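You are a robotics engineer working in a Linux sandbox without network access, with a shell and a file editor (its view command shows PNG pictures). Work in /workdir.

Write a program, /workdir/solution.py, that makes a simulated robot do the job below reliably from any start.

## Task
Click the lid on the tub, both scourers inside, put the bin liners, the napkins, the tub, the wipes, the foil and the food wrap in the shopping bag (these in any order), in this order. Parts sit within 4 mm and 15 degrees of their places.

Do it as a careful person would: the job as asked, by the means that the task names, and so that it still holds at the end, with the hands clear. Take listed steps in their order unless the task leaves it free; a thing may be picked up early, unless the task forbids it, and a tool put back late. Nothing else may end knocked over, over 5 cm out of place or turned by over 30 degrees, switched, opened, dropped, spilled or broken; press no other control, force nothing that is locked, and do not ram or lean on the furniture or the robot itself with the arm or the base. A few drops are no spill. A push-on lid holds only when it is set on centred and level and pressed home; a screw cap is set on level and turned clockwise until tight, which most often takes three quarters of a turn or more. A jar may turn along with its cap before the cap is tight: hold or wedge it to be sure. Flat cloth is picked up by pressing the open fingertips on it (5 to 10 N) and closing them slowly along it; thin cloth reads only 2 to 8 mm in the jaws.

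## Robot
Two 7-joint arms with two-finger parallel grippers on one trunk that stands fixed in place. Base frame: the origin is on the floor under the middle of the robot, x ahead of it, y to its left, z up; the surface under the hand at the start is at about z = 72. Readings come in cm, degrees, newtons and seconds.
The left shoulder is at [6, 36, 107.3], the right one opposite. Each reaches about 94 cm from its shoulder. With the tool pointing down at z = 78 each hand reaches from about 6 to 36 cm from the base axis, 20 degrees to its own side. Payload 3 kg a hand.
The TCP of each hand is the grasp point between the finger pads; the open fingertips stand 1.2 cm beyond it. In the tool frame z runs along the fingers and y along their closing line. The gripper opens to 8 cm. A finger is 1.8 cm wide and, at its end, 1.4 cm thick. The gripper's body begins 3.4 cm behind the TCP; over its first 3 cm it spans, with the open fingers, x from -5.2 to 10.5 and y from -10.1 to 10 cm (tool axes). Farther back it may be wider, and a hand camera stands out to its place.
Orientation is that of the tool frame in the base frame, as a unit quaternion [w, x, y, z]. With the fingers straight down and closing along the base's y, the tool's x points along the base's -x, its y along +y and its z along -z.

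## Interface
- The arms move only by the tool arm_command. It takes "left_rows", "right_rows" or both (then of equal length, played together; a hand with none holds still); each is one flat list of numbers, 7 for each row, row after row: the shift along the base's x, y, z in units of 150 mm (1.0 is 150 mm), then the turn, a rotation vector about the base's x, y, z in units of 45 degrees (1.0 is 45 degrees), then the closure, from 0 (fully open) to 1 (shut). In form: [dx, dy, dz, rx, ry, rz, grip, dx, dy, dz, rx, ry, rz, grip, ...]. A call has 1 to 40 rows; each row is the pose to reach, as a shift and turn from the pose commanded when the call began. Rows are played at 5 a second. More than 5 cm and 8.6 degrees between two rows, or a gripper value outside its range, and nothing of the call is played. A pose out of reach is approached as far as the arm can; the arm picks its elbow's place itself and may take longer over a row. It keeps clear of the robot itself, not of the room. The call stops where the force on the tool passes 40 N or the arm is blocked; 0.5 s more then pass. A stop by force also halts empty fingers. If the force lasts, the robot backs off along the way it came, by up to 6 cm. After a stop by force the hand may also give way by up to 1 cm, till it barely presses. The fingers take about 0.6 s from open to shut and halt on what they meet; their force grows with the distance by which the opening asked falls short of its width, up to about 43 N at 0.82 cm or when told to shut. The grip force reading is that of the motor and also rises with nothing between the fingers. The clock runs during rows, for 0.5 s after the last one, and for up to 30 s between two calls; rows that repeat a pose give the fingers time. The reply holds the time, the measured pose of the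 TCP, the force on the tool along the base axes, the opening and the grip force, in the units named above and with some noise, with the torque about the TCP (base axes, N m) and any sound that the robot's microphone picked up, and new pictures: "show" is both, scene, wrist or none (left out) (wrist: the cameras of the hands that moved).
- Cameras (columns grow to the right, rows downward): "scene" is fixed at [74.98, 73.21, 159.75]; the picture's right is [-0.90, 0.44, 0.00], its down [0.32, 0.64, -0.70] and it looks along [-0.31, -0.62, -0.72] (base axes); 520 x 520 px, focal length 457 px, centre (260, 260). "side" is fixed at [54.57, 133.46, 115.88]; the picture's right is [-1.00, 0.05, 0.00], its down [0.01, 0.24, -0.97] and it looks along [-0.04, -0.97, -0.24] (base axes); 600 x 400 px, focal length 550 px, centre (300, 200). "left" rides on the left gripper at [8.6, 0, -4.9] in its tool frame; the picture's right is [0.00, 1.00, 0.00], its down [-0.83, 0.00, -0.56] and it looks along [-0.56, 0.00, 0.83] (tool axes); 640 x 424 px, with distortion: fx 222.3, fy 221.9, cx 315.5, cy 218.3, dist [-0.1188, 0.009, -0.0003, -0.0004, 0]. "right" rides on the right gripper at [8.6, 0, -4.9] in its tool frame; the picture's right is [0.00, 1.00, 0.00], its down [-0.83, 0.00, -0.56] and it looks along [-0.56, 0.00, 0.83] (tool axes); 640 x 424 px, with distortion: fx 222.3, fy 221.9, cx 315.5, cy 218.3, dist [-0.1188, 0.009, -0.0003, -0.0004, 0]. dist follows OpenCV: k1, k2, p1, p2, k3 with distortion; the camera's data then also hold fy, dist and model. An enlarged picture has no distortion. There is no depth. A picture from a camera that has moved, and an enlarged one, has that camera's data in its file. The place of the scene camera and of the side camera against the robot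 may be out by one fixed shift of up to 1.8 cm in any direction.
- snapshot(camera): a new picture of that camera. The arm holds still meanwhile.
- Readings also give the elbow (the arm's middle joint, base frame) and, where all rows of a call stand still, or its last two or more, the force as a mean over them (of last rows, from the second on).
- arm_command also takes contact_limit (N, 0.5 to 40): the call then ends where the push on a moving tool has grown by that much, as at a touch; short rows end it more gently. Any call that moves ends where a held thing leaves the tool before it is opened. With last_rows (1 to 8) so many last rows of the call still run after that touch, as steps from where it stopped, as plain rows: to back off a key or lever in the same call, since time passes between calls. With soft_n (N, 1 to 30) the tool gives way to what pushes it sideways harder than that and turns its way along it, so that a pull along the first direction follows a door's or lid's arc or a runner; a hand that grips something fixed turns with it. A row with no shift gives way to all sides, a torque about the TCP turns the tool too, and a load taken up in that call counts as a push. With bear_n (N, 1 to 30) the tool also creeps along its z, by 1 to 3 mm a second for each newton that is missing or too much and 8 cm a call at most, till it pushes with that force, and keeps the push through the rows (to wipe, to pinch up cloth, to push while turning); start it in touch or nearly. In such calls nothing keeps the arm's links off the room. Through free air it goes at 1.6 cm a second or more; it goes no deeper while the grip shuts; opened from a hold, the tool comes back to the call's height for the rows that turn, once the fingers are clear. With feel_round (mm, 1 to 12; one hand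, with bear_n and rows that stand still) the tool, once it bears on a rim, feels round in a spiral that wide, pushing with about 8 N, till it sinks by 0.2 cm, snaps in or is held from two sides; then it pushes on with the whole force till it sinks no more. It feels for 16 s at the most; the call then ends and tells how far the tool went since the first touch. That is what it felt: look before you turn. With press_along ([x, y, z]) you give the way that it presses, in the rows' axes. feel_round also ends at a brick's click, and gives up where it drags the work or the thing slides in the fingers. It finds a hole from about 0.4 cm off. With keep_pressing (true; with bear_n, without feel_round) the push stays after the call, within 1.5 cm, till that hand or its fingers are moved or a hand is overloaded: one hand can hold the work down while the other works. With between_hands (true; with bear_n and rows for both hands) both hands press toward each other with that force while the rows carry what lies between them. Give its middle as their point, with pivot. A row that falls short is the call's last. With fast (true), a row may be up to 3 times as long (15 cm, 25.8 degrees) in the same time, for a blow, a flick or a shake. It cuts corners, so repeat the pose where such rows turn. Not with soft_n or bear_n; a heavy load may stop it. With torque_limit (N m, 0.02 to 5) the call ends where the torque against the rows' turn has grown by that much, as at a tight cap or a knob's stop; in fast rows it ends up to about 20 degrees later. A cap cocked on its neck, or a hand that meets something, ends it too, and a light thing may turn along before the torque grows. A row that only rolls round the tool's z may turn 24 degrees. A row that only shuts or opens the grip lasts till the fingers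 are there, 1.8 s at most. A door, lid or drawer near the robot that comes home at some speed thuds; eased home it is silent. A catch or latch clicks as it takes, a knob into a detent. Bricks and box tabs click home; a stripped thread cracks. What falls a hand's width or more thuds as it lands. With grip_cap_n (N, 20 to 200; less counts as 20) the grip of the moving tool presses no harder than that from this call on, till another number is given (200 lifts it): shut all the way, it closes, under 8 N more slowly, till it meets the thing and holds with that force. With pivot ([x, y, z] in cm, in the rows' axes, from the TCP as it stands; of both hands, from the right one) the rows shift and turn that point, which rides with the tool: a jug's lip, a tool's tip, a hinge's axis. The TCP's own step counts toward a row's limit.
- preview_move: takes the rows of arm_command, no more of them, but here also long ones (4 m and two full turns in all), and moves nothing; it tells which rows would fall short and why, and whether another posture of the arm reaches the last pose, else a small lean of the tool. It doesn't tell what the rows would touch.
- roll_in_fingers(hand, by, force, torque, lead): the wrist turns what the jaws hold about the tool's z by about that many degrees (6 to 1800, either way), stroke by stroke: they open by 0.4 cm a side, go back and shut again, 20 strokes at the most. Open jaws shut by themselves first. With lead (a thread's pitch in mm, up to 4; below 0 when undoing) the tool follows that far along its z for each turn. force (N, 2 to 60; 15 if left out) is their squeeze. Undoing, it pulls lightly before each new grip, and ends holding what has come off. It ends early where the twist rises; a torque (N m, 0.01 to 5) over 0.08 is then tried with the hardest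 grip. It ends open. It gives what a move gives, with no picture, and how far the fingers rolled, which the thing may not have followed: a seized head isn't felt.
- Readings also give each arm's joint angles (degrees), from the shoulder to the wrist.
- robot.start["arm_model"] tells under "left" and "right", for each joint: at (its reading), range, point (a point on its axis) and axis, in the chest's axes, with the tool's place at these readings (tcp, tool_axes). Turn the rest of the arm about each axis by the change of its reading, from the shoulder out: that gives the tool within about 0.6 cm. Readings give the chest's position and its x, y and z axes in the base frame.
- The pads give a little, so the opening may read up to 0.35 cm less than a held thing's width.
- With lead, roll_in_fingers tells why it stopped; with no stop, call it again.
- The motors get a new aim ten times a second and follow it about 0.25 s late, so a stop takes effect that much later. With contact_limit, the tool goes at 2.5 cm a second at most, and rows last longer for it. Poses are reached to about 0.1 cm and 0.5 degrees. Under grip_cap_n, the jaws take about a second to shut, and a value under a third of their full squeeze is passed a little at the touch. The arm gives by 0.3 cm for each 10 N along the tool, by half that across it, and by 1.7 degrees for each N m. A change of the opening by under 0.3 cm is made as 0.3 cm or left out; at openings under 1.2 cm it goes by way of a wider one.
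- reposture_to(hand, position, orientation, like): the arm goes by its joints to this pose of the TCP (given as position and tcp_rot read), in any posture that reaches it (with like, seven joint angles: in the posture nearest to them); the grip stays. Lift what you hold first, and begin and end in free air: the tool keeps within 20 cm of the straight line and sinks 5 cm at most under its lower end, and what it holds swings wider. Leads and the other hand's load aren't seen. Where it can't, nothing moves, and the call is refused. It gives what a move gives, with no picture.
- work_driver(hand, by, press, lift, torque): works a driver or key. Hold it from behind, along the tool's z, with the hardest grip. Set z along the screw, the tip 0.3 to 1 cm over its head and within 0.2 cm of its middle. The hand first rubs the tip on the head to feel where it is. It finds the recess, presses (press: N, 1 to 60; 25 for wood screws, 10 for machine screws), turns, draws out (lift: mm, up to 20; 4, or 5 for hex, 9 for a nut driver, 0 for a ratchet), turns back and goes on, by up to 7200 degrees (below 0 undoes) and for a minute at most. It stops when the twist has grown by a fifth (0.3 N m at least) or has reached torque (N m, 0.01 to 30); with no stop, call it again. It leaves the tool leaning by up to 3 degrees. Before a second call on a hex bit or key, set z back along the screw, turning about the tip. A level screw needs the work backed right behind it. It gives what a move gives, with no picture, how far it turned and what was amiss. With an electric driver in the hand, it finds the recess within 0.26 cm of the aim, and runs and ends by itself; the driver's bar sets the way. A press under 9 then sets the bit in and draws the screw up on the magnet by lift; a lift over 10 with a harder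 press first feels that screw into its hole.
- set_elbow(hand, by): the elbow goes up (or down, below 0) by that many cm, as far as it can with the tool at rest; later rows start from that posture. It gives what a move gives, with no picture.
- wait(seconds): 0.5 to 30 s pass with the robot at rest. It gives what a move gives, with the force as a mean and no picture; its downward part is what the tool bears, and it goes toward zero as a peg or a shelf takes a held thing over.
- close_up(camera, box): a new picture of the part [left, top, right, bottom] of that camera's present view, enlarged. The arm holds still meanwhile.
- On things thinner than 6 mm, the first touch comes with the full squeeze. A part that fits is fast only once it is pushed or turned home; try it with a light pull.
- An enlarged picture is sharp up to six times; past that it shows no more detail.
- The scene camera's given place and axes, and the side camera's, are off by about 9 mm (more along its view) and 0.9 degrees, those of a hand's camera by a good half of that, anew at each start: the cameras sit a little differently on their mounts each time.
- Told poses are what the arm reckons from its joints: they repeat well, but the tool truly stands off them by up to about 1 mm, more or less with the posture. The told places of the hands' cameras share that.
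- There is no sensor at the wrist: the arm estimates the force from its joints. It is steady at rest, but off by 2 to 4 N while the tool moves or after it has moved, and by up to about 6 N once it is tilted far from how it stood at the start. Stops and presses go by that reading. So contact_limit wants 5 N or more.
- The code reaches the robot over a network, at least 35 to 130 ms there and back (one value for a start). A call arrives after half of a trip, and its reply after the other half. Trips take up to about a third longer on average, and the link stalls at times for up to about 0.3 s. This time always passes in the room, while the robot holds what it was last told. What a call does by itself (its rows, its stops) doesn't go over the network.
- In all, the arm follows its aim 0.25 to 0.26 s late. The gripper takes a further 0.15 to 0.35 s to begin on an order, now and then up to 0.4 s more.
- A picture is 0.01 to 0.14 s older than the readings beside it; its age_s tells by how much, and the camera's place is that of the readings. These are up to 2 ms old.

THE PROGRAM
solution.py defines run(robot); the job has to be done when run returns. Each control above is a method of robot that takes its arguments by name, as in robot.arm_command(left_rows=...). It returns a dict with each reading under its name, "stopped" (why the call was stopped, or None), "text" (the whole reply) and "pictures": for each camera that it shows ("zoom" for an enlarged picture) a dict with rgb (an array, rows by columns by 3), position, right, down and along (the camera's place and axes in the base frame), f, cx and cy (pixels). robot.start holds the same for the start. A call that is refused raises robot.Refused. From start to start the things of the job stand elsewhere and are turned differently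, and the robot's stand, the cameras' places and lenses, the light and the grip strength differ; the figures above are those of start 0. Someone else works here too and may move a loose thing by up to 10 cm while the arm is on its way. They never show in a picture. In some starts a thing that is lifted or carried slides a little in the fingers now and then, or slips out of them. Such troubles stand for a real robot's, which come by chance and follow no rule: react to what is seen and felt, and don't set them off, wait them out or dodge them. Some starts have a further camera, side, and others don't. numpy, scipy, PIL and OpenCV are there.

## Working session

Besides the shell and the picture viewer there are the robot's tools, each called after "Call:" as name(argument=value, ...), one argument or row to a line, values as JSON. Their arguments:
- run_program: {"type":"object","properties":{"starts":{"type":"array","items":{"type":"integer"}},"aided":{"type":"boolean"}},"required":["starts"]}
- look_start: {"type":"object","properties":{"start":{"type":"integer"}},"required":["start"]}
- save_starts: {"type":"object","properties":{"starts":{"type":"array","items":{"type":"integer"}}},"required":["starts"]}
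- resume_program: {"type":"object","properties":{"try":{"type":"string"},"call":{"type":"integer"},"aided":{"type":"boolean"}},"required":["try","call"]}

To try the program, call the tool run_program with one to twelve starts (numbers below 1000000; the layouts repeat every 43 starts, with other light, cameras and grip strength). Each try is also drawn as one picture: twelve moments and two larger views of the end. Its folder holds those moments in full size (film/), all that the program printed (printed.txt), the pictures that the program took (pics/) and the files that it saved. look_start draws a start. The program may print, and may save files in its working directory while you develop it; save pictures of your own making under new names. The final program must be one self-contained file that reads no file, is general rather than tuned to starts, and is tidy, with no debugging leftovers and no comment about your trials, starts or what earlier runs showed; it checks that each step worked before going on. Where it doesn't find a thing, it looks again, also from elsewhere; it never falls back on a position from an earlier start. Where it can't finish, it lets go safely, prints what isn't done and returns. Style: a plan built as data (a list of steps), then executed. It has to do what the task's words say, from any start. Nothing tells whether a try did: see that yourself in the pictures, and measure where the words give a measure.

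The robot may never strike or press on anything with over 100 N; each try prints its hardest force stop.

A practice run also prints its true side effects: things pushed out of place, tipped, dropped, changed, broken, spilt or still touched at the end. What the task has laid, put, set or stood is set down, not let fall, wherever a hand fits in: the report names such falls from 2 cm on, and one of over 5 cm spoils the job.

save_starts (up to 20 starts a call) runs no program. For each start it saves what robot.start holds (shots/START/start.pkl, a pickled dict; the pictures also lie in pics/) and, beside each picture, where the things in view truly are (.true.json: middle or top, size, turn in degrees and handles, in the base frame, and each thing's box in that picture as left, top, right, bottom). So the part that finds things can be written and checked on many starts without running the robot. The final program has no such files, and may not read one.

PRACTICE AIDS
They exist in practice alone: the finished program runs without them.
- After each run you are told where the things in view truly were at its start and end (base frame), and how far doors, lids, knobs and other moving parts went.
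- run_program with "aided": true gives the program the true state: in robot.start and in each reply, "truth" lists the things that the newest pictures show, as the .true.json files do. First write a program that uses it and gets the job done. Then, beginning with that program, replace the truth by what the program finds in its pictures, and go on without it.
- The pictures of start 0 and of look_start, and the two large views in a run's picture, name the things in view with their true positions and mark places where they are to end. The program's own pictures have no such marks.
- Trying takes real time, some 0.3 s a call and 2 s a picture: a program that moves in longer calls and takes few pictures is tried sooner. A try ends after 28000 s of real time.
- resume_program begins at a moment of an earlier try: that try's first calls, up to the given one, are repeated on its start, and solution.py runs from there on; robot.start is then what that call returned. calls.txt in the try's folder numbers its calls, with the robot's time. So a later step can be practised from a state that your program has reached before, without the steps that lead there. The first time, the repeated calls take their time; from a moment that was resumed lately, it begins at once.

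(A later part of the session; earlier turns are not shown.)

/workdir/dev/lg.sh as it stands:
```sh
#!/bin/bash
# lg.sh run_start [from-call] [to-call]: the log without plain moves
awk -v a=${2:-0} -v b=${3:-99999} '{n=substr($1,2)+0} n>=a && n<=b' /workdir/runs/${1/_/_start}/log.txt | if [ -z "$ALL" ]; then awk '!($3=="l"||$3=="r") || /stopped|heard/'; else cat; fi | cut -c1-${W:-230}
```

```bash
cd /workdir; dev/lg.sh 045_21 | tail -150; cat runs/045_start21/printed.txt | head -30
```

```text
#68 t=85.9 seen 1.0s tub (67.9,41.9,64) d0.15 e0.11 {'first scourer': -1} 
#68 t=85.9 ===== seat_scourer [2]
#70 t=85.9 transfer 0.1s second scourer left c1.4 [47.  22.2 74.6] y-90 p-15 r0 o6.8 0.0 step[0. 0.]
#74 t=92.6 seen 1.0s second s (47.0,22.1,-6) d0.23 e0.14 {'first scourer': -1} 
#76 t=92.6 transfer 0.0s second scourer left c1.9 [47.  22.1 74.6] y-90 p-15 r0 o6.8 0.0 step[0. 0.]
#78 t=95.5 seen 1.1s second s (47.0,22.2,-8) d0.16 e0.05 {'first scourer': -1} 
#80 t=95.5 transfer 0.0s second scourer left c1.3 [47.  22.2 74.6] y-90 p-15 r0 o6.8 0.0 step[0. 0.]
#88 t=108.0 placement 0.0s second scourer left c0.2 [68.9 44.  75.5] y-116 p-15 r0 o6.8 0.0 step[0. 0.]
#90 t=110.4 seen 0.8s  {'first scourer': -1} 
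#91 t=110.4 placement 0.0s second scourer left c0.0 [68.9 44.  75.5] y-116 p-15 r0 o6.8 0.0 step[0. 0.]
#98 t=119.7 seen 0.1s  {'first scourer': -1, 'second scourer': 1} 
#98 t=119.7 ===== set_lid_on []
#100 t=119.7 transfer 0.0s lid left c0.2 [51.1 42.1 74.2] y-163 p0 r0 o8.0 0.0 step[0. 0.]
#102 t=122.4 seen 1.0s lid (51.1,42.0,17) d0.16 e0.10 {'first scourer': -1, 'second scourer': 1} 
#104 t=122.4 transfer 0.0s lid left c0.2 [51.1 42.  74.2] y-163 p0 r0 o8.0 0.0 step[0. 0.]
#110 t=133.0 l 2 [51.12, 41.98, 74.31] F [0.0, 0.3, 2.4] w 5.38 ff 22.8  stopped in row 2 (left hand): the held thing left the tool; the commanded pose is now the measured one
#114 t=136.2 placement 0.0s lid left c0.2 [68.  42.2 76.3] y-116 p0 r0 o8.0 0.0 step[0. 0.]
#116 t=138.5 seen 0.8s  {'first scourer': -1, 'second scourer': 1} 
#117 t=138.5 placement 0.0s lid left c0.0 [68.  42.2 76.3] y-116 p0 r0 o8.0 0.0 step[0. 0.]
#124 t=148.4 seen 0.9s closed t (67.9,41.9,64) d0.16 e0.01  
#124 t=148.4 ===== click_lid []
#127 t=150.5 seen 1.1s closed t (67.9,41.9,64) d0.15 e0.02  
#142 t=176.8 l 19 [67.62, 41.03, 77.54] F [1.2, 0.8, 3.2] w 3.13 ff 0.2 {'contact_limit': 24} heard: snap stopped in row 19 (left hand): the force on the tool changed by as much as was asked; the commanded pose now lies on the row
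#146 t=180.9 seen 0.8s closed t (67.7,41.4,65) d0.16 e0.11  
#146 t=180.9 ===== fold_handle_out []
#148 t=183.4 viewpoint 0.0s left [ 45.7  -0.4 112.1] y-120 p0 r0
#150 t=186.7 seen 0.8s bag (46.3,0.9,1) d0.30 e0.27  
#151 t=186.7 handle_arc 0.0s left [49.8  1.  85.4] y-89 p0 r-20 [24.3  0.7 88. ] y-89 p0 r0
#159 t=204.8 viewpoint 0.0s left [ 46.3  -0.9 112.1] y-90 p0 r0
#161 t=206.7 seen 0.8s bag (46.3,0.9,1) d0.30 e0.55  handle_out
#161 t=206.7 ===== put_in_bag ['food wrap']
#163 t=206.7 preview right hand would fall short: row 7, 8, 9, 10 (row 7: the arm would meet the other arm; short by 12.8 cm and 28.0 degrees; another posture of the arm reaches the last pose)
#165 t=216.7 transfer 5.7s food wrap right c3.6 [ 45.5 -28.   74.7] y90 p15 r10 o5.5 0.0 step[ 0.6 -0. ]
#167 t=220.6 seen 0.4s napkins (72.1,-15.1,28) d0.42 e0.53; wipes (54.3,-42.6,96) d0.26 e0.45; food wra (45.3,-28.1,270) d0.25 e0.24; foil (38.7,-30.2,94) d0.26 e0.14  
#169 t=220.6 transfer 0.1s food wrap right c3.0 [ 45.4 -28.1  74.7] y90 p15 r10 o5.4 0.0 step[ 0.6 -0. ]
#171 t=223.0 seen 1.0s food wra (45.3,-28.1,270) d0.16 e0.21  
#173 t=223.0 transfer 0.1s food wrap right c2.8 [ 45.4 -28.1  74.7] y90 p15 r10 o5.4 0.0 step[ 0.6 -0. ]
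#181 t=235.6 placement 0.0s food wrap right c1.1 [46.8 -5.9 75. ] y40 p15 r-10 o4.9 0.0 step[-0.2  2.1]
#184 t=239.8 seen 1.1s   
#185 t=239.8 placement 0.0s food wrap right c1.0 [46.8 -5.9 75. ] y40 p15 r-10 o4.9 0.0 step[-0.2  2.1]
#188 t=247.6 r 10 [46.87, -5.9, 74.75] F [0.7, 0.7, 1.8] w 4.28 ff 17.3 {'contact_limit': 8} stopped in row 10 (right hand): the force on the tool changed by as much as was asked; the commanded pose now lies on the row's line, as 
#193 t=252.8 seen 0.6s @food wr (46.5,-5.7,40) d0.25 e0.24  
#193 t=252.8 ===== put_in_bag ['bin liners']
#195 t=252.8 preview left hand would fall short: row 7, 8, 9, 10 (row 7: the arm would meet the other arm; short by 11.1 cm and 24.0 degrees; no clear posture reaches the last pose from here; it does with the tool turned by [-15.0
#197 t=262.2 transfer 4.9s bin liners left c4.0 [68.2 30.4 75.2] y-25 p0 r0 o6.7 0.0 step[0. 0.]
#199 t=265.7 seen 0.4s napkins (72.1,-15.1,28) d0.42 e0.53  
#201 t=265.7 transfer 0.5s bin liners left c3.5 [68.1 30.4 75.2] y-25 p0 r0 o6.7 0.0 step[0. 0.]
#203 t=268.5 seen 1.3s bin line (68.1,30.4,156) d0.16 e0.02; closed t (67.7,41.3,64) d0.16 e0.11  
#205 t=268.5 transfer 0.5s bin liners left c3.5 [68.1 30.4 75.2] y-24 p0 r0 o6.6 0.0 step[0. 0.]
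#213 t=281.5 placement 0.2s bin liners left c3.0 [43.5  8.7 75.5] y45 p0 r20 o5.9 0.0 step[ 0.4 -1.2]
#216 t=286.5 seen 0.1s   
#217 t=286.5 placement 0.2s bin liners left c2.7 [43.5  8.7 75.5] y45 p0 r20 o5.9 0.0 step[ 0.4 -1.2]
#220 t=293.6 l 10 [43.6, 8.7, 75.19] F [-0.2, -1.1, 1.0] w 5.13 ff 18.4 {'contact_limit': 8} stopped in row 10 (left hand): the force on the tool changed by as much as was asked; the commanded pose now lies on the row's line, as f
#225 t=299.2 seen 0.2s @bin lin (43.4,8.7,44) d0.23 e0.15  
#225 t=299.2 ===== put_in_bag ['foil']
#227 t=299.2 transfer 1.3s foil left c4.0 [ 38.7 -30.2  75.3] y-86 p0 r0 o6.8 0.0 step[0. 0.]
#230 t=306.9 seen 0.4s wipes (54.3,-42.6,96) d0.26 e0.43; foil (38.7,-30.3,93) d0.23 e0.12  
#232 t=306.9 transfer 0.1s foil left c3.8 [ 38.7 -30.3  75.3] y-87 p0 r0 o6.8 0.0 step[0. 0.]
#234 t=309.4 seen 0.2s foil (38.9,-30.3,93) d0.16 e0.16  
#236 t=309.4 transfer 0.1s foil left c3.7 [ 38.9 -30.3  75.3] y-87 p0 r0 o6.8 0.0 step[0. 0.]
#244 t=321.0 placement 0.0s foil left c3.6 [45.5  1.7 75.6] y-137 p0 r0 o4.9 0.0 step[ 0.2 -0.2]
#247 t=325.3 seen 0.7s   
#248 t=325.3 placement 0.0s foil left c3.5 [45.5  1.7 75.6] y-137 p0 r0 o4.9 0.0 step[ 0.2 -0.2]
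#251 t=332.3 l 10 [45.49, 1.71, 75.57] F [0.8, -0.2, 0.6] w 4.12 ff 16.5 {'contact_limit': 8} stopped in row 9 (left hand): the force on the tool changed by as much as was asked; the commanded pose now lies on the row's line, as f
#256 t=338.0 seen 1.4s @bin lin (43.4,8.6,43) d0.23 e0.10  
#257 t=338.0 viewpoint 0.0s left [ 4.470e+01 -1.000e-01  1.121e+02] y-150 p0 r0
#259 t=341.1 seen 1.2s napkins (72.2,-15.1,28) d0.42 e0.47  
#260 t=341.1 viewpoint 0.0s left [ 41.4   0.9 112.1] y0 p0 r0
#262 t=347.6 seen 0.7s   
#263 t=347.6 viewpoint 0.0s left [ 40.5  11.  112.1] y-60 p0 r0
#265 t=351.1 seen 1.0s   
#265 t=351.1 PRINT Set down in the bag, but not to be made out there: the foil
#265 t=351.1 ===== put_in_bag ['wipes']
#267 t=351.1 transfer 0.6s wipes right c1.8 [ 54.3 -42.6  74. ] y-84 p0 r0 o8.0 0.0 step[0. 0.]
#271 t=360.5 seen 0.4s wipes (54.6,-42.8,96) d0.25 e0.14  
#273 t=360.5 transfer 0.0s wipes right c1.2 [ 54.6 -42.8  74. ] y-84 p0 r0 o8.0 0.0 step[0. 0.]
#275 t=362.9 seen 0.4s wipes (54.7,-42.9,95) d0.16 e0.10  
#277 t=362.9 transfer 0.0s wipes right c1.1 [ 54.7 -42.9  74. ] y-85 p0 r0 o8.0 0.0 step[0. 0.]
#282 t=371.9 r 2 [54.69, -42.87, 74.0] F [0.0, 1.2, 2.2] w 4.6 ff 5.8  stopped in row 2 (right hand): the held thing left the tool; the commanded pose is now the measured one
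#283 t=373.4 PRINT Setback: the fingers missed the wipes
#283 t=373.4 ===== recover []
#286 t=377.7 seen 0.7s wipes (54.7,-42.9,95) d0.25 e0.18  
#286 t=377.7 ===== put_in_bag ['wipes']
#288 t=377.7 transfer 0.4s wipes right c1.2 [ 54.7 -42.9  74. ] y-85 p0 r0 o8.0 0.0 step[0. 0.]
#290 t=379.7 seen 0.4s   
#292 t=379.7 transfer 0.0s wipes right c1.2 [ 54.7 -42.9  74. ] y-84 p0 r0 o8.0 0.0 step[0. 0.]
#294 t=382.1 seen 0.4s wipes (54.6,-42.9,95) d0.16 e0.13  
#296 t=382.1 transfer 0.0s wipes right c1.1 [ 54.6 -42.9  74. ] y-85 p0 r0 o8.0 0.0 step[0. 0.]
#304 t=393.5 placement 0.0s wipes right c1.1 [47.2 -3.8 78.5] y-9 p0 r0 o6.6 0.0 step[-0.1  0.7]
#307 t=398.4 seen 0.9s   
#308 t=398.4 placement 0.0s wipes right c0.8 [47.2 -3.8 78.5] y-9 p0 r0 o6.6 0.0 step[-0.1  0.7]
#316 t=410.7 seen 1.3s @wipes (47.0,-4.0,174) d0.22 e0.21  
#316 t=410.7 ===== put_in_bag ['napkins']
#318 t=410.7 transfer 1.3s napkins right c2.8 [ 72.2 -15.1  74.8] y28 p0 r0 o8.0 0.0 step[0. 0.]
#321 t=417.1 seen 0.4s napkins (72.6,-14.8,27) d0.25 e0.14  
#323 t=417.1 transfer 0.1s napkins right c2.9 [ 72.6 -14.8  74.8] y27 p0 r0 o8.0 0.0 step[-5.7 -5.7]
#325 t=419.1 seen 0.4s napkins (72.6,-14.8,27) d0.25 e0.09  
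#327 t=419.1 transfer 0.1s napkins right c2.9 [ 72.6 -14.8  74.8] y27 p0 r0 o8.0 0.0 step[0. 0.]
#329 t=421.1 seen 0.4s napkins (72.6,-14.8,28) d0.24 e0.13  
#331 t=421.1 transfer 0.1s napkins right c2.9 [ 72.6 -14.8  74.8] y28 p0 r0 o8.0 0.0 step[-5.7 -5.7]
#333 t=423.0 seen 0.4s napkins (72.5,-14.8,28) d0.24 e0.11  
#335 t=423.0 transfer 0.1s napkins right c2.9 [ 72.5 -14.8  74.8] y28 p0 r0 o8.0 0.0 step[0. 0.]
#337 t=425.0 seen 0.1s napkins (72.5,-14.8,28) d0.24 e0.14  
#339 t=425.0 transfer 0.1s napkins right c2.9 [ 72.5 -14.8  74.8] y28 p0 r0 o8.0 0.0 step[0. 0.]
#341 t=427.1 seen 0.1s napkins (72.6,-14.9,27) d0.17 e0.05  
#343 t=427.1 transfer 0.1s napkins right c2.8 [ 72.6 -14.9  74.8] y27 p0 r0 o8.0 0.0 step[-5.7 -5.7]
#346 t=430.4 seen 0.1s   
#348 t=430.4 transfer 0.1s napkins right c2.9 [ 72.6 -14.9  74.8] y27 p0 r0 o8.0 0.0 step[-5.7 -5.7]
#350 t=432.6 seen 0.1s   
#350 t=432.6 PRINT Setback: the place keeps changing
#350 t=432.6 ===== recover []
#352 t=434.5 seen 0.1s   
#352 t=434.5 ===== put_in_bag ['napkins']
#354 t=434.5 transfer 1.3s napkins right c2.9 [ 72.6 -14.9  74.8] y27 p0 r0 o8.0 0.0 step[0. 0.]
#356 t=438.0 seen 0.1s   
#358 t=438.0 transfer 0.1s napkins right c2.9 [ 72.6 -14.9  74.8] y27 p0 r0 o8.0 0.0 step[-5.7 -5.7]
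#360 t=440.4 seen 0.4s   
#362 t=440.4 transfer 0.1s napkins right c2.9 [ 72.6 -14.9  74.8] y27 p0 r0 o8.0 0.0 step[0. 0.]
#364 t=442.2 seen 0.1s   
#366 t=442.2 transfer 0.1s napkins right c2.9 [ 72.6 -14.8  74.8] y27 p0 r0 o8.0 0.0 step[-5.7 -5.7]
#368 t=443.8 seen 0.4s   
#370 t=443.8 transfer 0.1s napkins right c2.9 [ 72.6 -14.9  74.8] y27 p0 r0 o8.0 0.0 step[0. 0.]
#372 t=445.7 seen 0.1s   
#374 t=445.7 transfer 0.1s napkins right c2.9 [ 72.6 -14.8  74.8] y27 p0 r0 o8.0 0.0 step[0. 0.]
#376 t=447.9 seen 0.6s napkins (72.6,-14.9,27) d0.17 e0.05  
#378 t=447.9 transfer 0.1s napkins right c2.8 [ 72.6 -14.9  74.8] y27 p0 r0 o8.0 0.0 step[0. 0.]
#386 t=458.9 placement 0.0s napkins right c1.1 [50.4  4.3 79.3] y1 p0 r0 o6.3 0.0 step[-1.2 -1. ]
#389 t=462.9 seen 1.2s   
#390 t=462.9 placement 0.0s napkins right c1.0 [50.4  4.3 79.3] y1 p0 r0 o6.3 0.0 step[-1.2 -1. ]
#398 t=476.6 seen 3.0s @wipes (47.6,-4.7,174) d0.23 e0.26; @napkins (51.2,4.6,28) d0.70 e0.42  
#398 t=476.6 ===== put_in_bag ['closed tub']
#400 t=476.6 preview left hand would fall short: row 6, 7, 8, 9 (row 6: the arm would meet the other arm; short by 12.8 cm and 13.0 degrees; no clear posture reaches the last pose from here; it does with the tool turned by [25.0, 
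#402 t=484.9 transfer 0.3s closed tub left c4.0 [67.7 41.3 75.6] y64 p0 r0 o8.0 0.0 step[0. 0.]
#405 t=489.5 seen 0.0s   
#407 t=489.5 transfer 0.2s closed tub left c3.4 [67.7 41.3 75.6] y64 p0 r0 o8.0 0.0 step[0. 0.]
#409 t=492.0 seen 0.4s closed t (67.7,41.3,64) d0.16 e0.10  
#411 t=492.0 transfer 0.2s closed tub left c3.3 [67.7 41.3 75.6] y64 p0 r0 o8.0 0.0 step[0. 0.]
#419 t=503.0 placement 0.1s closed tub left c3.3 [43.7 -3.5 84.7] y31 p15 r0 o6.5 0.36 step[0.9 1.4]
#422 t=508.1 seen 0.8s   
#423 t=508.1 placement 0.1s closed tub left c3.1 [43.7 -3.5 84.7] y31 p15 r0 o6.5 0.36 step[0.9 1.4]
#431 t=519.7 seen 1.3s   
#432 t=519.7 viewpoint 0.0s left [ 47.9   1.8 112.1] y30 p0 r0
#434 t=522.6 seen 1.2s @bin lin (44.8,7.7,39) d0.32 e1.96!!; @napkins (51.2,4.8,23) d0.70 e0.13  
#435 t=522.6 viewpoint 0.0s left [ 48.8   5.1 112.1] y-120 p0 r0
#438 t=529.7 seen 1.4s @napkins (51.4,4.5,26) d0.70 e0.29  
#439 t=529.7 viewpoint 0.0s left [ 50.5  -1.6 112.1] y-210 p0 r0
#441 t=534.6 seen 1.1s   
#441 t=534.6 PRINT Set down in the bag, but not to be made out there: the closed tub
#441 t=534.6 ===== withdraw []
#443 t=543.4 PRINT Done.
Set down in the bag, but not to be made out there: the foil
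Setback: the fingers missed the wipes
Setback: the place keeps changing
Set down in the bag, but not to be made out there: the closed tub
Done.
end 543.4
```

View /workdir/runs/045_start21/film.png

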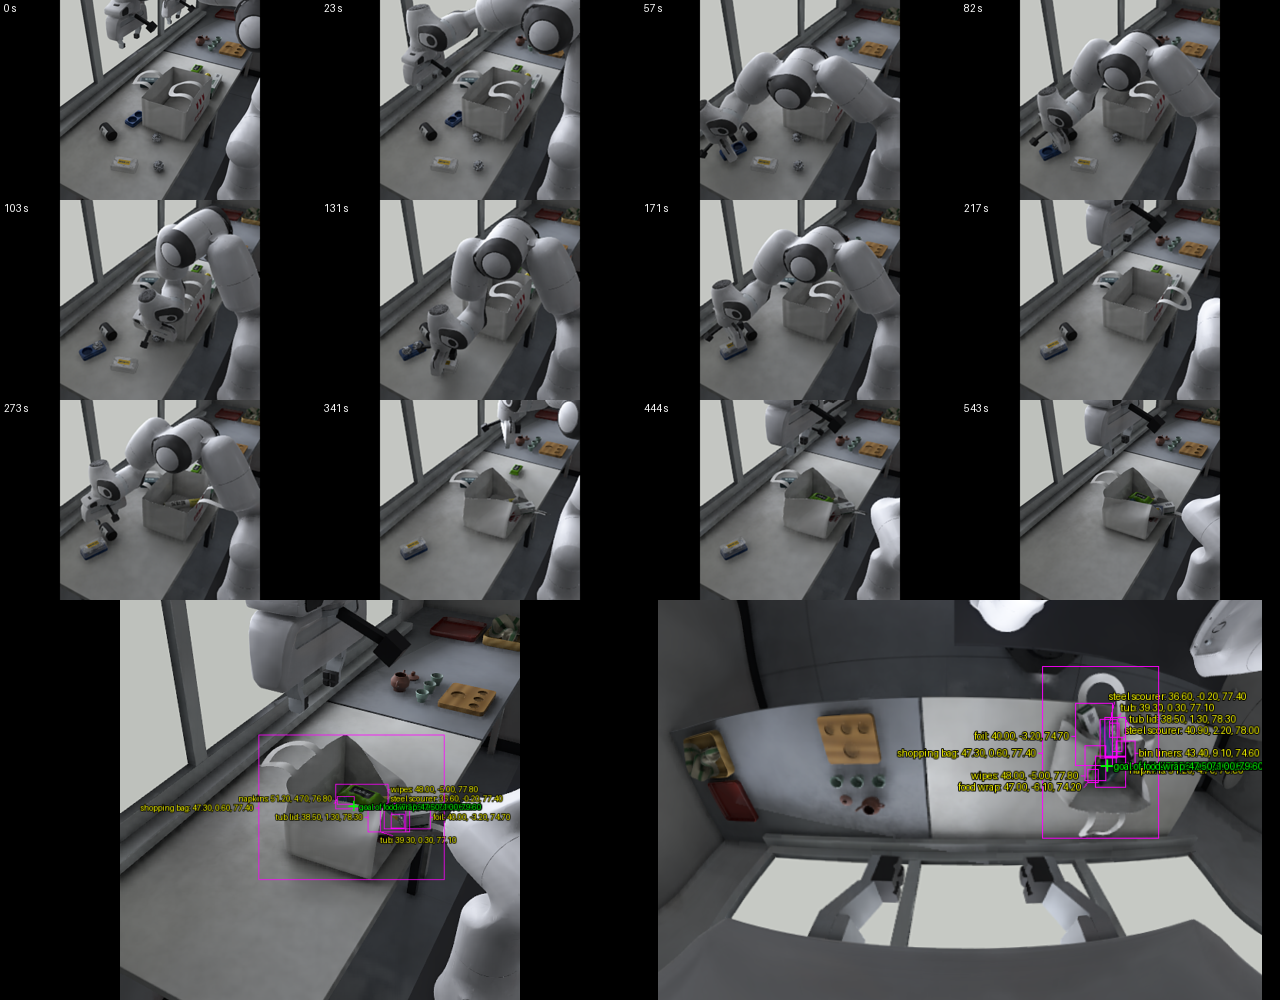

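```bash
cd /workdir; ls runs/045_start21/film runs/045_start21/pics | head -100; cat dev/vis.py; cat dev/m.py
```

```text
runs/045_start21/film:
00_0s.png
01_23s.png
02_57s.png
03_82s.png
04_103s.png
05_131s.png
06_171s.png
07_217s.png
08_273s.png
09_341s.png
10_444s.png
11_543s.png

runs/045_start21/pics:
000_left.json
000_left.png
000_right.json
000_right.png
000_scene.json
000_scene.png
000_side.json
000_side.png
005_right.json
005_right.png
009_right.json
009_right.png
014_left.json
014_left.png
017_left.json
017_left.png
021_left.json
021_left.png
026_left.json
026_left.png
030_left.json
030_left.png
043_left.json
043_left.png
053_left.json
053_left.png
058_left.json
058_left.png
072_left.json
072_left.png
081_left.json
081_left.png
089_left.json
089_left.png
093_left.json
093_left.png
108_left.json
108_left.png
117_left.json
117_left.png
121_left.json
121_left.png
138_left.json
138_left.png
147_left.json
147_left.png
150_left.json
150_left.png
173_left.json
173_left.png
177_left.json
177_left.png
190_left.json
190_left.png
197_right.json
197_right.png
201_right.json
201_right.png
215_right.json
215_right.png
225_right.json
225_right.png
232_left.json
232_left.png
236_left.json
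236_left.png
250_left.json
250_left.png
260_left.json
260_left.png
266_left.json
266_left.png
270_left.json
270_left.png
284_left.json
284_left.png
293_left.json
293_left.png
297_left.json
297_left.png
300_left.json
300_left.png
303_left.json
303_left.png
310_right.json
# vis.py name:run_start:call[:t] ... : picture crop | cues, with the outline tracked from the truth (red); for new-style runs
exec(open('/workdir/dev/eye.py').read())
def shot(d,k): return [s for s in run_shots('/workdir/runs/'+d.replace('_','_start')) if s['n']==int(k)][0]
def sight_of(s):
    w=world_of(s); w.table=Solid(**s['table']); v=View(pic(s),Pose(**s['pose']),s['mount']); return Sight(v,w,s['width'],load_of(s))
def truth_of(s,name,near=None):
    key={'second scourer':'first scourer','closed tub':'tub'}.get(name,name); C=[so for n,so in map(true_solid,s['truth'] or []) if n==key]
    if not C: return near
    so=min(C,key=lambda so:np.linalg.norm(so.centre-near.centre) if near else 0); return KINDS[name].at(*so.centre[:2],so.yaw,so.bottom)
if __name__=='__main__' and 'NOVIS' not in globals():
  L=[]
  for a in sys.argv[1:]:
    name,d,k=a.split(':'); s=shot(d,k); name=[n for n in KINDS if n.startswith(name)][0]; S=sight_of(s); v,w=S.view,S.world
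    old=w.loose.get(name) or (w.from_bag(w.packed[name]) if name in w.packed else None); so=truth_of(s,name,old); m=S.track(name,so)
    parts=[match(v,[p],lambda x:(about(2,m.solid.yaw),m.solid.centre),[0.],[1.],S.clear_view(name),1).score for p in LOOKS[name]]
    print(a,f'merit {m.merit:.2f} seen {m.seen:.2f} doubt {m.solid.doubt:.2f}',np.round(parts,2),'off',m.solid.centre-so.centre,'true',so.centre,so.yaw,'belief',old and old.centre)
    im=(np.clip(v.rgb*.6,0,1)**.8*255).astype(np.uint8)[...,::-1].copy(); ims=[im]+[cv2.cvtColor((np.clip(v.cue(c) if c not in('edge','dark','light') else v.light/3+.7,0,1)*255).astype(np.uint8),cv2.COLOR_GRAY2BGR) for c,_ in (LOOKS[name]*2)[:2]]
    uv=v.project(so.surface(3)).clip(0,[640,424]); lo,hi=uv.min(0),uv.max(0); r=int((hi-lo).max()*1.5+10); k=280/r; c=(lo+hi)/2; P=[]
    for x in ims:
        x=cv2.resize(cv2.getRectSubPix(x,(r,r),tuple(c)),(280,280),interpolation=cv2.INTER_CUBIC)
        for _,C in LOOKS[name]:
            for u in (v.project(v.outline(m.solid.outer(C),60)[0])-c)*k+140: cv2.circle(x,tuple(int(q) for q in u.clip(-9,999)),1,(0,0,255),-1)
        P.append(x)
    cv2.putText(P[0],f'{a} {m.merit:.2f}',(3,14),0,.5,(0,255,255),1); L.append(np.hstack(P))
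  while len(L)%2: L.append(L[0]*0)
  cv2.imwrite('/tmp/a.png',np.vstack([np.hstack(L[i:i+2]) for i in range(0,len(L),2)]))
import cv2,numpy as np,sys
# m.py out ncols scale files...
out=sys.argv[1]; n=int(sys.argv[2]); sc=float(sys.argv[3])
ims=[cv2.imread(f) for f in sys.argv[4:]]
H=max(i.shape[0] for i in ims); W=max(i.shape[1] for i in ims)
L=[]
for f,i in zip(sys.argv[4:],ims):
    c=np.zeros((H,W,3),np.uint8); c[:i.shape[0],:i.shape[1]]=i
    c=cv2.resize(c,None,fx=sc,fy=sc,interpolation=cv2.INTER_AREA if sc<1 else cv2.INTER_CUBIC)
    cv2.putText(c,f.split('/')[-1][:-4],(3,14),0,0.5,(0,255,255),1); L.append(c)
while len(L)%n: L.append(L[0]*0)
cv2.imwrite(out,np.vstack([np.hstack(L[i:i+n]) for i in range(0,len(L),n)]))
```

```bash
cd /workdir; ALL=1 dev/lg.sh 045_21 146 260
```

```text
#146 t=180.9 seen 0.8s closed t (67.7,41.4,65) d0.16 e0.11  
#146 t=180.9 ===== fold_handle_out []
#147 t=183.4 l 6 [67.89, 41.91, 98.0] F [0.4, 0.0, 0.4] w 8.0 ff 0.1 
#148 t=183.4 viewpoint 0.0s left [ 45.7  -0.4 112.1] y-120 p0 r0
#149 t=186.7 l 13 [45.7, -0.48, 112.17] F [1.3, -0.7, -0.5] w 8.0 ff 0.0 
#150 t=186.7 seen 0.8s bag (46.3,0.9,1) d0.30 e0.27  
#151 t=186.7 handle_arc 0.0s left [49.8  1.  85.4] y-89 p0 r-20 [24.3  0.7 88. ] y-89 p0 r0
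#152 t=189.6 l 7 [49.87, 1.12, 99.92] F [0.0, 1.8, 0.7] w 8.0 ff 0.1 
#153 t=191.3 l 2 [49.75, 1.06, 99.92] F [0.0, 1.8, 0.3] w 5.59 ff 0.1 
#154 t=193.3 l 7 [49.82, 0.97, 85.42] F [0.6, -0.5, 0.5] w 5.59 ff 0.1 
#155 t=196.4 l 4 [49.84, 1.0, 85.44] F [0.0, -0.1, 1.4] w 0.0 ff 0.0 
#156 t=201.3 l 21 [24.29, 0.72, 87.96] F [1.4, 0.7, 0.4] w 0.0 ff 0.1 
#157 t=202.9 l 2 [24.28, 0.73, 87.97] F [1.3, 0.3, 1.1] w 8.0 ff 0.1 
#158 t=204.8 l 7 [26.23, 0.72, 102.03] F [-0.1, -0.5, 0.1] w 8.0 ff 0.0 
#159 t=204.8 viewpoint 0.0s left [ 46.3  -0.9 112.1] y-90 p0 r0
#160 t=206.7 l 6 [46.38, -0.81, 112.04] F [-2.3, -0.7, 0.8] w 8.0 ff 0.1 
#161 t=206.7 seen 0.8s bag (46.3,0.9,1) d0.30 e0.55  handle_out
#161 t=206.7 ===== put_in_bag ['food wrap']
#163 t=206.7 preview right hand would fall short: row 7, 8, 9, 10 (row 7: the arm would meet the other arm; short by 12.8 cm and 28.0 degrees; another posture of the arm reaches the last pose)
#164 t=216.7 l 14 [31.94, 47.92, 134.08] F [-0.5, -0.3, -1.5] w 8.0 ff 0.1 
#165 t=216.7 transfer 5.7s food wrap right c3.6 [ 45.5 -28.   74.7] y90 p15 r10 o5.5 0.0 step[ 0.6 -0. ]
#166 t=220.6 r 15 [46.21, -27.95, 97.98] F [-0.4, 2.2, 1.5] w 8.0 ff 0.1 
#167 t=220.6 seen 0.4s napkins (72.1,-15.1,28) d0.42 e0.53; wipes (54.3,-42.6,96) d0.26 e0.45; food wra (45.3,-28.1,270) d0.25 e0.24; foil (38.7,-30.2,94) d0.26 e0.14  
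#169 t=220.6 transfer 0.1s food wrap right c3.0 [ 45.4 -28.1  74.7] y90 p15 r10 o5.4 0.0 step[ 0.6 -0. ]
#170 t=223.0 r 6 [45.94, -28.21, 81.83] F [0.7, 2.7, 1.8] w 8.0 ff 0.1 
#171 t=223.0 seen 1.0s food wra (45.3,-28.1,270) d0.16 e0.21  
#173 t=223.0 transfer 0.1s food wrap right c2.8 [ 45.4 -28.1  74.7] y90 p15 r10 o5.4 0.0 step[ 0.6 -0. ]
#174 t=225.2 r 1 [46.07, -28.15, 81.86] F [0.2, 2.3, 0.9] w 8.0 ff 0.1 
#175 t=226.9 r 2 [46.05, -28.16, 81.86] F [0.0, 2.1, 0.7] w 5.45 ff 0.1 
#176 t=228.1 r 3 [46.01, -28.04, 78.27] F [0.2, 2.0, 1.2] w 5.45 ff 0.2 
#177 t=231.1 r 12 [45.42, -28.17, 74.63] F [0.7, 1.2, 1.6] w 5.45 ff 0.1 {'contact_limit': 8}
#178 t=233.2 r 4 [45.42, -28.17, 74.63] F [0.7, 1.3, 1.6] w 4.28 ff 17.5 
#179 t=234.4 r 3 [46.05, -28.17, 78.3] F [0.1, 0.4, 0.5] w 4.28 ff 17.1 
#180 t=235.6 r 3 [46.0, -28.11, 81.83] F [-1.2, 1.1, 0.7] w 4.28 ff 17.1 
#181 t=235.6 placement 0.0s food wrap right c1.1 [46.8 -5.9 75. ] y40 p15 r-10 o4.9 0.0 step[-0.2  2.1]
#182 t=237.4 r 6 [46.03, -28.05, 98.0] F [-1.2, 1.9, 0.7] w 4.28 ff 17.9 
#183 t=239.8 r 9 [46.65, -3.97, 97.91] F [0.5, 0.9, -1.0] w 4.28 ff 17.6 
#184 t=239.8 seen 1.1s   
#185 t=239.8 placement 0.0s food wrap right c1.0 [46.8 -5.9 75. ] y40 p15 r-10 o4.9 0.0 step[-0.2  2.1]
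#186 t=241.8 r 1 [46.67, -3.83, 98.06] F [0.1, 1.3, -0.5] w 4.28 ff 17.2 
#187 t=245.0 r 13 [46.78, -5.95, 76.5] F [-0.8, 0.9, -0.7] w 4.28 ff 17.7 
#188 t=247.6 r 10 [46.87, -5.9, 74.75] F [0.7, 0.7, 1.8] w 4.28 ff 17.3 {'contact_limit': 8} stopped in row 10 (right hand): the force on the tool changed by as much as was asked; the commanded pose now lies on the row's line, as 
#189 t=248.8 r 2 [46.76, -5.92, 74.72] F [0.9, 1.1, 1.3] w 4.88 ff 0.1 
#190 t=249.9 r 3 [46.83, -5.93, 77.03] F [-0.8, 1.8, 0.7] w 4.88 ff 0.1 
#191 t=250.9 r 2 [46.62, -3.87, 77.96] F [1.2, 1.2, 1.4] w 4.88 ff 0.1 
#192 t=252.8 r 7 [46.65, -3.9, 98.0] F [0.4, 2.5, 1.1] w 4.88 ff 0.0 
#193 t=252.8 seen 0.6s @food wr (46.5,-5.7,40) d0.25 e0.24  
#193 t=252.8 ===== put_in_bag ['bin liners']
#195 t=252.8 preview left hand would fall short: row 7, 8, 9, 10 (row 7: the arm would meet the other arm; short by 11.1 cm and 24.0 degrees; no clear posture reaches the last pose from here; it does with the tool turned by [-15.0
#196 t=262.2 r 15 [32.0, -48.02, 133.95] F [0.3, 2.2, 1.4] w 4.88 ff 0.0 
#197 t=262.2 transfer 4.9s bin liners left c4.0 [68.2 30.4 75.2] y-25 p0 r0 o6.7 0.0 step[0. 0.]
#198 t=265.7 l 14 [68.13, 30.33, 97.9] F [-0.2, 1.6, 0.6] w 8.0 ff 0.0 
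#199 t=265.7 seen 0.4s napkins (72.1,-15.1,28) d0.42 e0.53  
#201 t=265.7 transfer 0.5s bin liners left c3.5 [68.1 30.4 75.2] y-25 p0 r0 o6.7 0.0 step[0. 0.]
#202 t=268.5 l 6 [68.18, 30.44, 82.53] F [-0.9, -0.5, 0.7] w 8.0 ff 0.0 
#203 t=268.5 seen 1.3s bin line (68.1,30.4,156) d0.16 e0.02; closed t (67.7,41.3,64) d0.16 e0.11  
#205 t=268.5 transfer 0.5s bin liners left c3.5 [68.1 30.4 75.2] y-24 p0 r0 o6.6 0.0 step[0. 0.]
#206 t=271.4 l 1 [68.07, 30.39, 82.39] F [0.7, 0.1, -0.2] w 8.0 ff 0.1 
#207 t=272.7 l 2 [68.07, 30.39, 82.38] F [1.7, -0.3, 0.4] w 6.6 ff 0.0 
#208 t=273.9 l 3 [68.08, 30.42, 78.78] F [1.3, -1.0, 1.3] w 6.6 ff 0.0 
#209 t=276.9 l 12 [68.09, 30.4, 75.21] F [-0.3, 0.2, 2.3] w 6.6 ff 0.0 {'contact_limit': 8}
#210 t=279.0 l 4 [68.1, 30.4, 75.21] F [1.0, -0.3, 1.0] w 5.13 ff 18.0 
#211 t=280.2 l 3 [68.03, 30.38, 78.78] F [-0.1, -0.2, -0.7] w 5.13 ff 18.0 
#212 t=281.5 l 3 [68.08, 30.39, 82.38] F [-0.2, 0.1, -0.2] w 5.13 ff 18.3 
#213 t=281.5 placement 0.2s bin liners left c3.0 [43.5  8.7 75.5] y45 p0 r20 o5.9 0.0 step[ 0.4 -1.2]
#214 t=283.5 l 6 [68.1, 30.5, 98.04] F [-0.8, -0.2, -1.8] w 5.13 ff 18.2 
#215 t=286.5 l 12 [43.94, 7.48, 98.01] F [0.9, 0.3, -0.7] w 5.13 ff 18.0 
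#216 t=286.5 seen 0.1s   
#217 t=286.5 placement 0.2s bin liners left c2.7 [43.5  8.7 75.5] y45 p0 r20 o5.9 0.0 step[ 0.4 -1.2]
#218 t=287.7 l 1 [43.99, 7.51, 97.99] F [0.8, 1.1, 0.2] w 5.13 ff 18.2 
#219 t=291.0 l 13 [43.55, 8.57, 76.95] F [-0.6, 1.0, -0.7] w 5.13 ff 17.9 
#220 t=293.6 l 10 [43.6, 8.7, 75.19] F [-0.2, -1.1, 1.0] w 5.13 ff 18.4 {'contact_limit': 8} stopped in row 10 (left hand): the force on the tool changed by as much as was asked; the commanded pose now lies on the row's line, as f
#221 t=295.0 l 2 [43.57, 8.78, 75.19] F [0.5, -0.7, 1.7] w 5.93 ff 0.1 
#222 t=296.5 l 5 [43.57, 8.72, 80.5] F [0.2, -0.3, -1.4] w 5.93 ff 0.1 
#223 t=297.5 l 2 [43.94, 7.44, 81.41] F [-0.9, 0.7, -0.8] w 5.93 ff 0.0 
#224 t=299.2 l 6 [43.97, 7.52, 97.99] F [-0.7, -0.2, -2.5] w 5.93 ff 0.1 
#225 t=299.2 seen 0.2s @bin lin (43.4,8.7,44) d0.23 e0.15  
#225 t=299.2 ===== put_in_bag ['foil']
#227 t=299.2 transfer 1.3s foil left c4.0 [ 38.7 -30.2  75.3] y-86 p0 r0 o6.8 0.0 step[0. 0.]
#228 t=305.6 l 20 [38.71, -30.14, 98.06] F [-0.6, -0.5, -0.1] w 5.93 ff 0.0 
#229 t=306.9 l 2 [38.72, -30.19, 98.02] F [-0.1, -0.5, -1.4] w 8.0 ff 0.1 
#230 t=306.9 seen 0.4s wipes (54.3,-42.6,96) d0.26 e0.43; foil (38.7,-30.3,93) d0.23 e0.12  
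#232 t=306.9 transfer 0.1s foil left c3.8 [ 38.7 -30.3  75.3] y-87 p0 r0 o6.8 0.0 step[0. 0.]
#233 t=309.4 l 6 [38.67, -30.3, 82.52] F [0.2, -0.4, 0.8] w 8.0 ff 0.1 
#234 t=309.4 seen 0.2s foil (38.9,-30.3,93) d0.16 e0.16  
#236 t=309.4 transfer 0.1s foil left c3.7 [ 38.9 -30.3  75.3] y-87 p0 r0 o6.8 0.0 step[0. 0.]
#237 t=310.8 l 1 [38.98, -30.32, 82.45] F [-0.6, -0.3, -0.3] w 8.0 ff 0.0 
#238 t=312.2 l 2 [38.91, -30.34, 82.47] F [0.9, -0.2, -0.5] w 6.76 ff 0.0 
#239 t=313.4 l 3 [38.85, -30.36, 78.88] F [0.8, -0.5, 1.0] w 6.76 ff 0.0 
#240 t=316.3 l 12 [38.9, -30.34, 75.36] F [0.0, -0.8, 0.6] w 6.76 ff 0.0 {'contact_limit': 8}
#241 t=318.7 l 4 [38.88, -30.35, 75.36] F [1.4, -1.3, 1.8] w 4.16 ff 18.4 
#242 t=319.8 l 3 [38.89, -30.33, 78.9] F [1.4, 0.6, -1.7] w 4.16 ff 18.8 
#243 t=321.0 l 3 [38.8, -30.31, 82.48] F [1.2, -0.5, -2.4] w 4.16 ff 17.9 
#244 t=321.0 placement 0.0s foil left c3.6 [45.5  1.7 75.6] y-137 p0 r0 o4.9 0.0 step[ 0.2 -0.2]
#245 t=322.9 l 6 [38.87, -30.41, 98.04] F [-0.9, 0.0, -2.1] w 4.16 ff 18.6 
#246 t=325.3 l 9 [45.76, 1.52, 97.92] F [-0.8, -1.7, -1.5] w 4.14 ff 17.8 
#247 t=325.3 seen 0.7s   
#248 t=325.3 placement 0.0s foil left c3.5 [45.5  1.7 75.6] y-137 p0 r0 o4.9 0.0 step[ 0.2 -0.2]
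#249 t=326.9 l 1 [45.72, 1.35, 97.99] F [-0.6, -0.8, -0.2] w 4.14 ff 17.8 
#250 t=329.9 l 12 [45.49, 1.66, 77.1] F [-0.1, -0.6, 0.8] w 4.14 ff 17.6 
#251 t=332.3 l 10 [45.49, 1.71, 75.57] F [0.8, -0.2, 0.6] w 4.12 ff 16.5 {'contact_limit': 8} stopped in row 9 (left hand): the force on the tool changed by as much as was asked; the commanded pose now lies on the row's line, as f
#252 t=333.7 l 2 [45.5, 1.7, 75.58] F [0.1, -0.6, -0.2] w 4.92 ff 0.0 
#253 t=335.4 l 6 [45.44, 1.69, 81.58] F [0.6, -0.3, -1.7] w 4.92 ff 0.2 
#254 t=336.2 l 1 [45.8, 1.43, 82.63] F [0.1, -0.2, -1.9] w 4.92 ff 0.0 
#255 t=338.0 l 6 [45.64, 1.4, 97.98] F [-0.3, -0.2, -0.9] w 4.92 ff 0.0 
#256 t=338.0 seen 1.4s @bin lin (43.4,8.6,43) d0.23 e0.10  
#257 t=338.0 viewpoint 0.0s left [ 4.470e+01 -1.000e-01  1.121e+02] y-150 p0 r0
#258 t=341.1 l 5 [44.76, -0.03, 112.14] F [0.4, 0.9, -1.4] w 4.92 ff 0.0 
#259 t=341.1 seen 1.2s napkins (72.2,-15.1,28) d0.42 e0.47  
#260 t=341.1 viewpoint 0.0s left [ 41.4   0.9 112.1] y0 p0 r0
```

```bash
cd /workdir; P=runs/045_start21/pics; python3 dev/m.py /tmp/a.png 3 0.8 $P/190_left.png $P/197_right.png $P/215_right.png $P/225_right.png $P/250_left.png $P/260_left.png $P/284_left.png $P/293_left.png $P/297_left.png; python3 dev/m.py /tmp/b.png 3 1 runs/045_start21/film/0[789]*
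```

```text
(no output)
```

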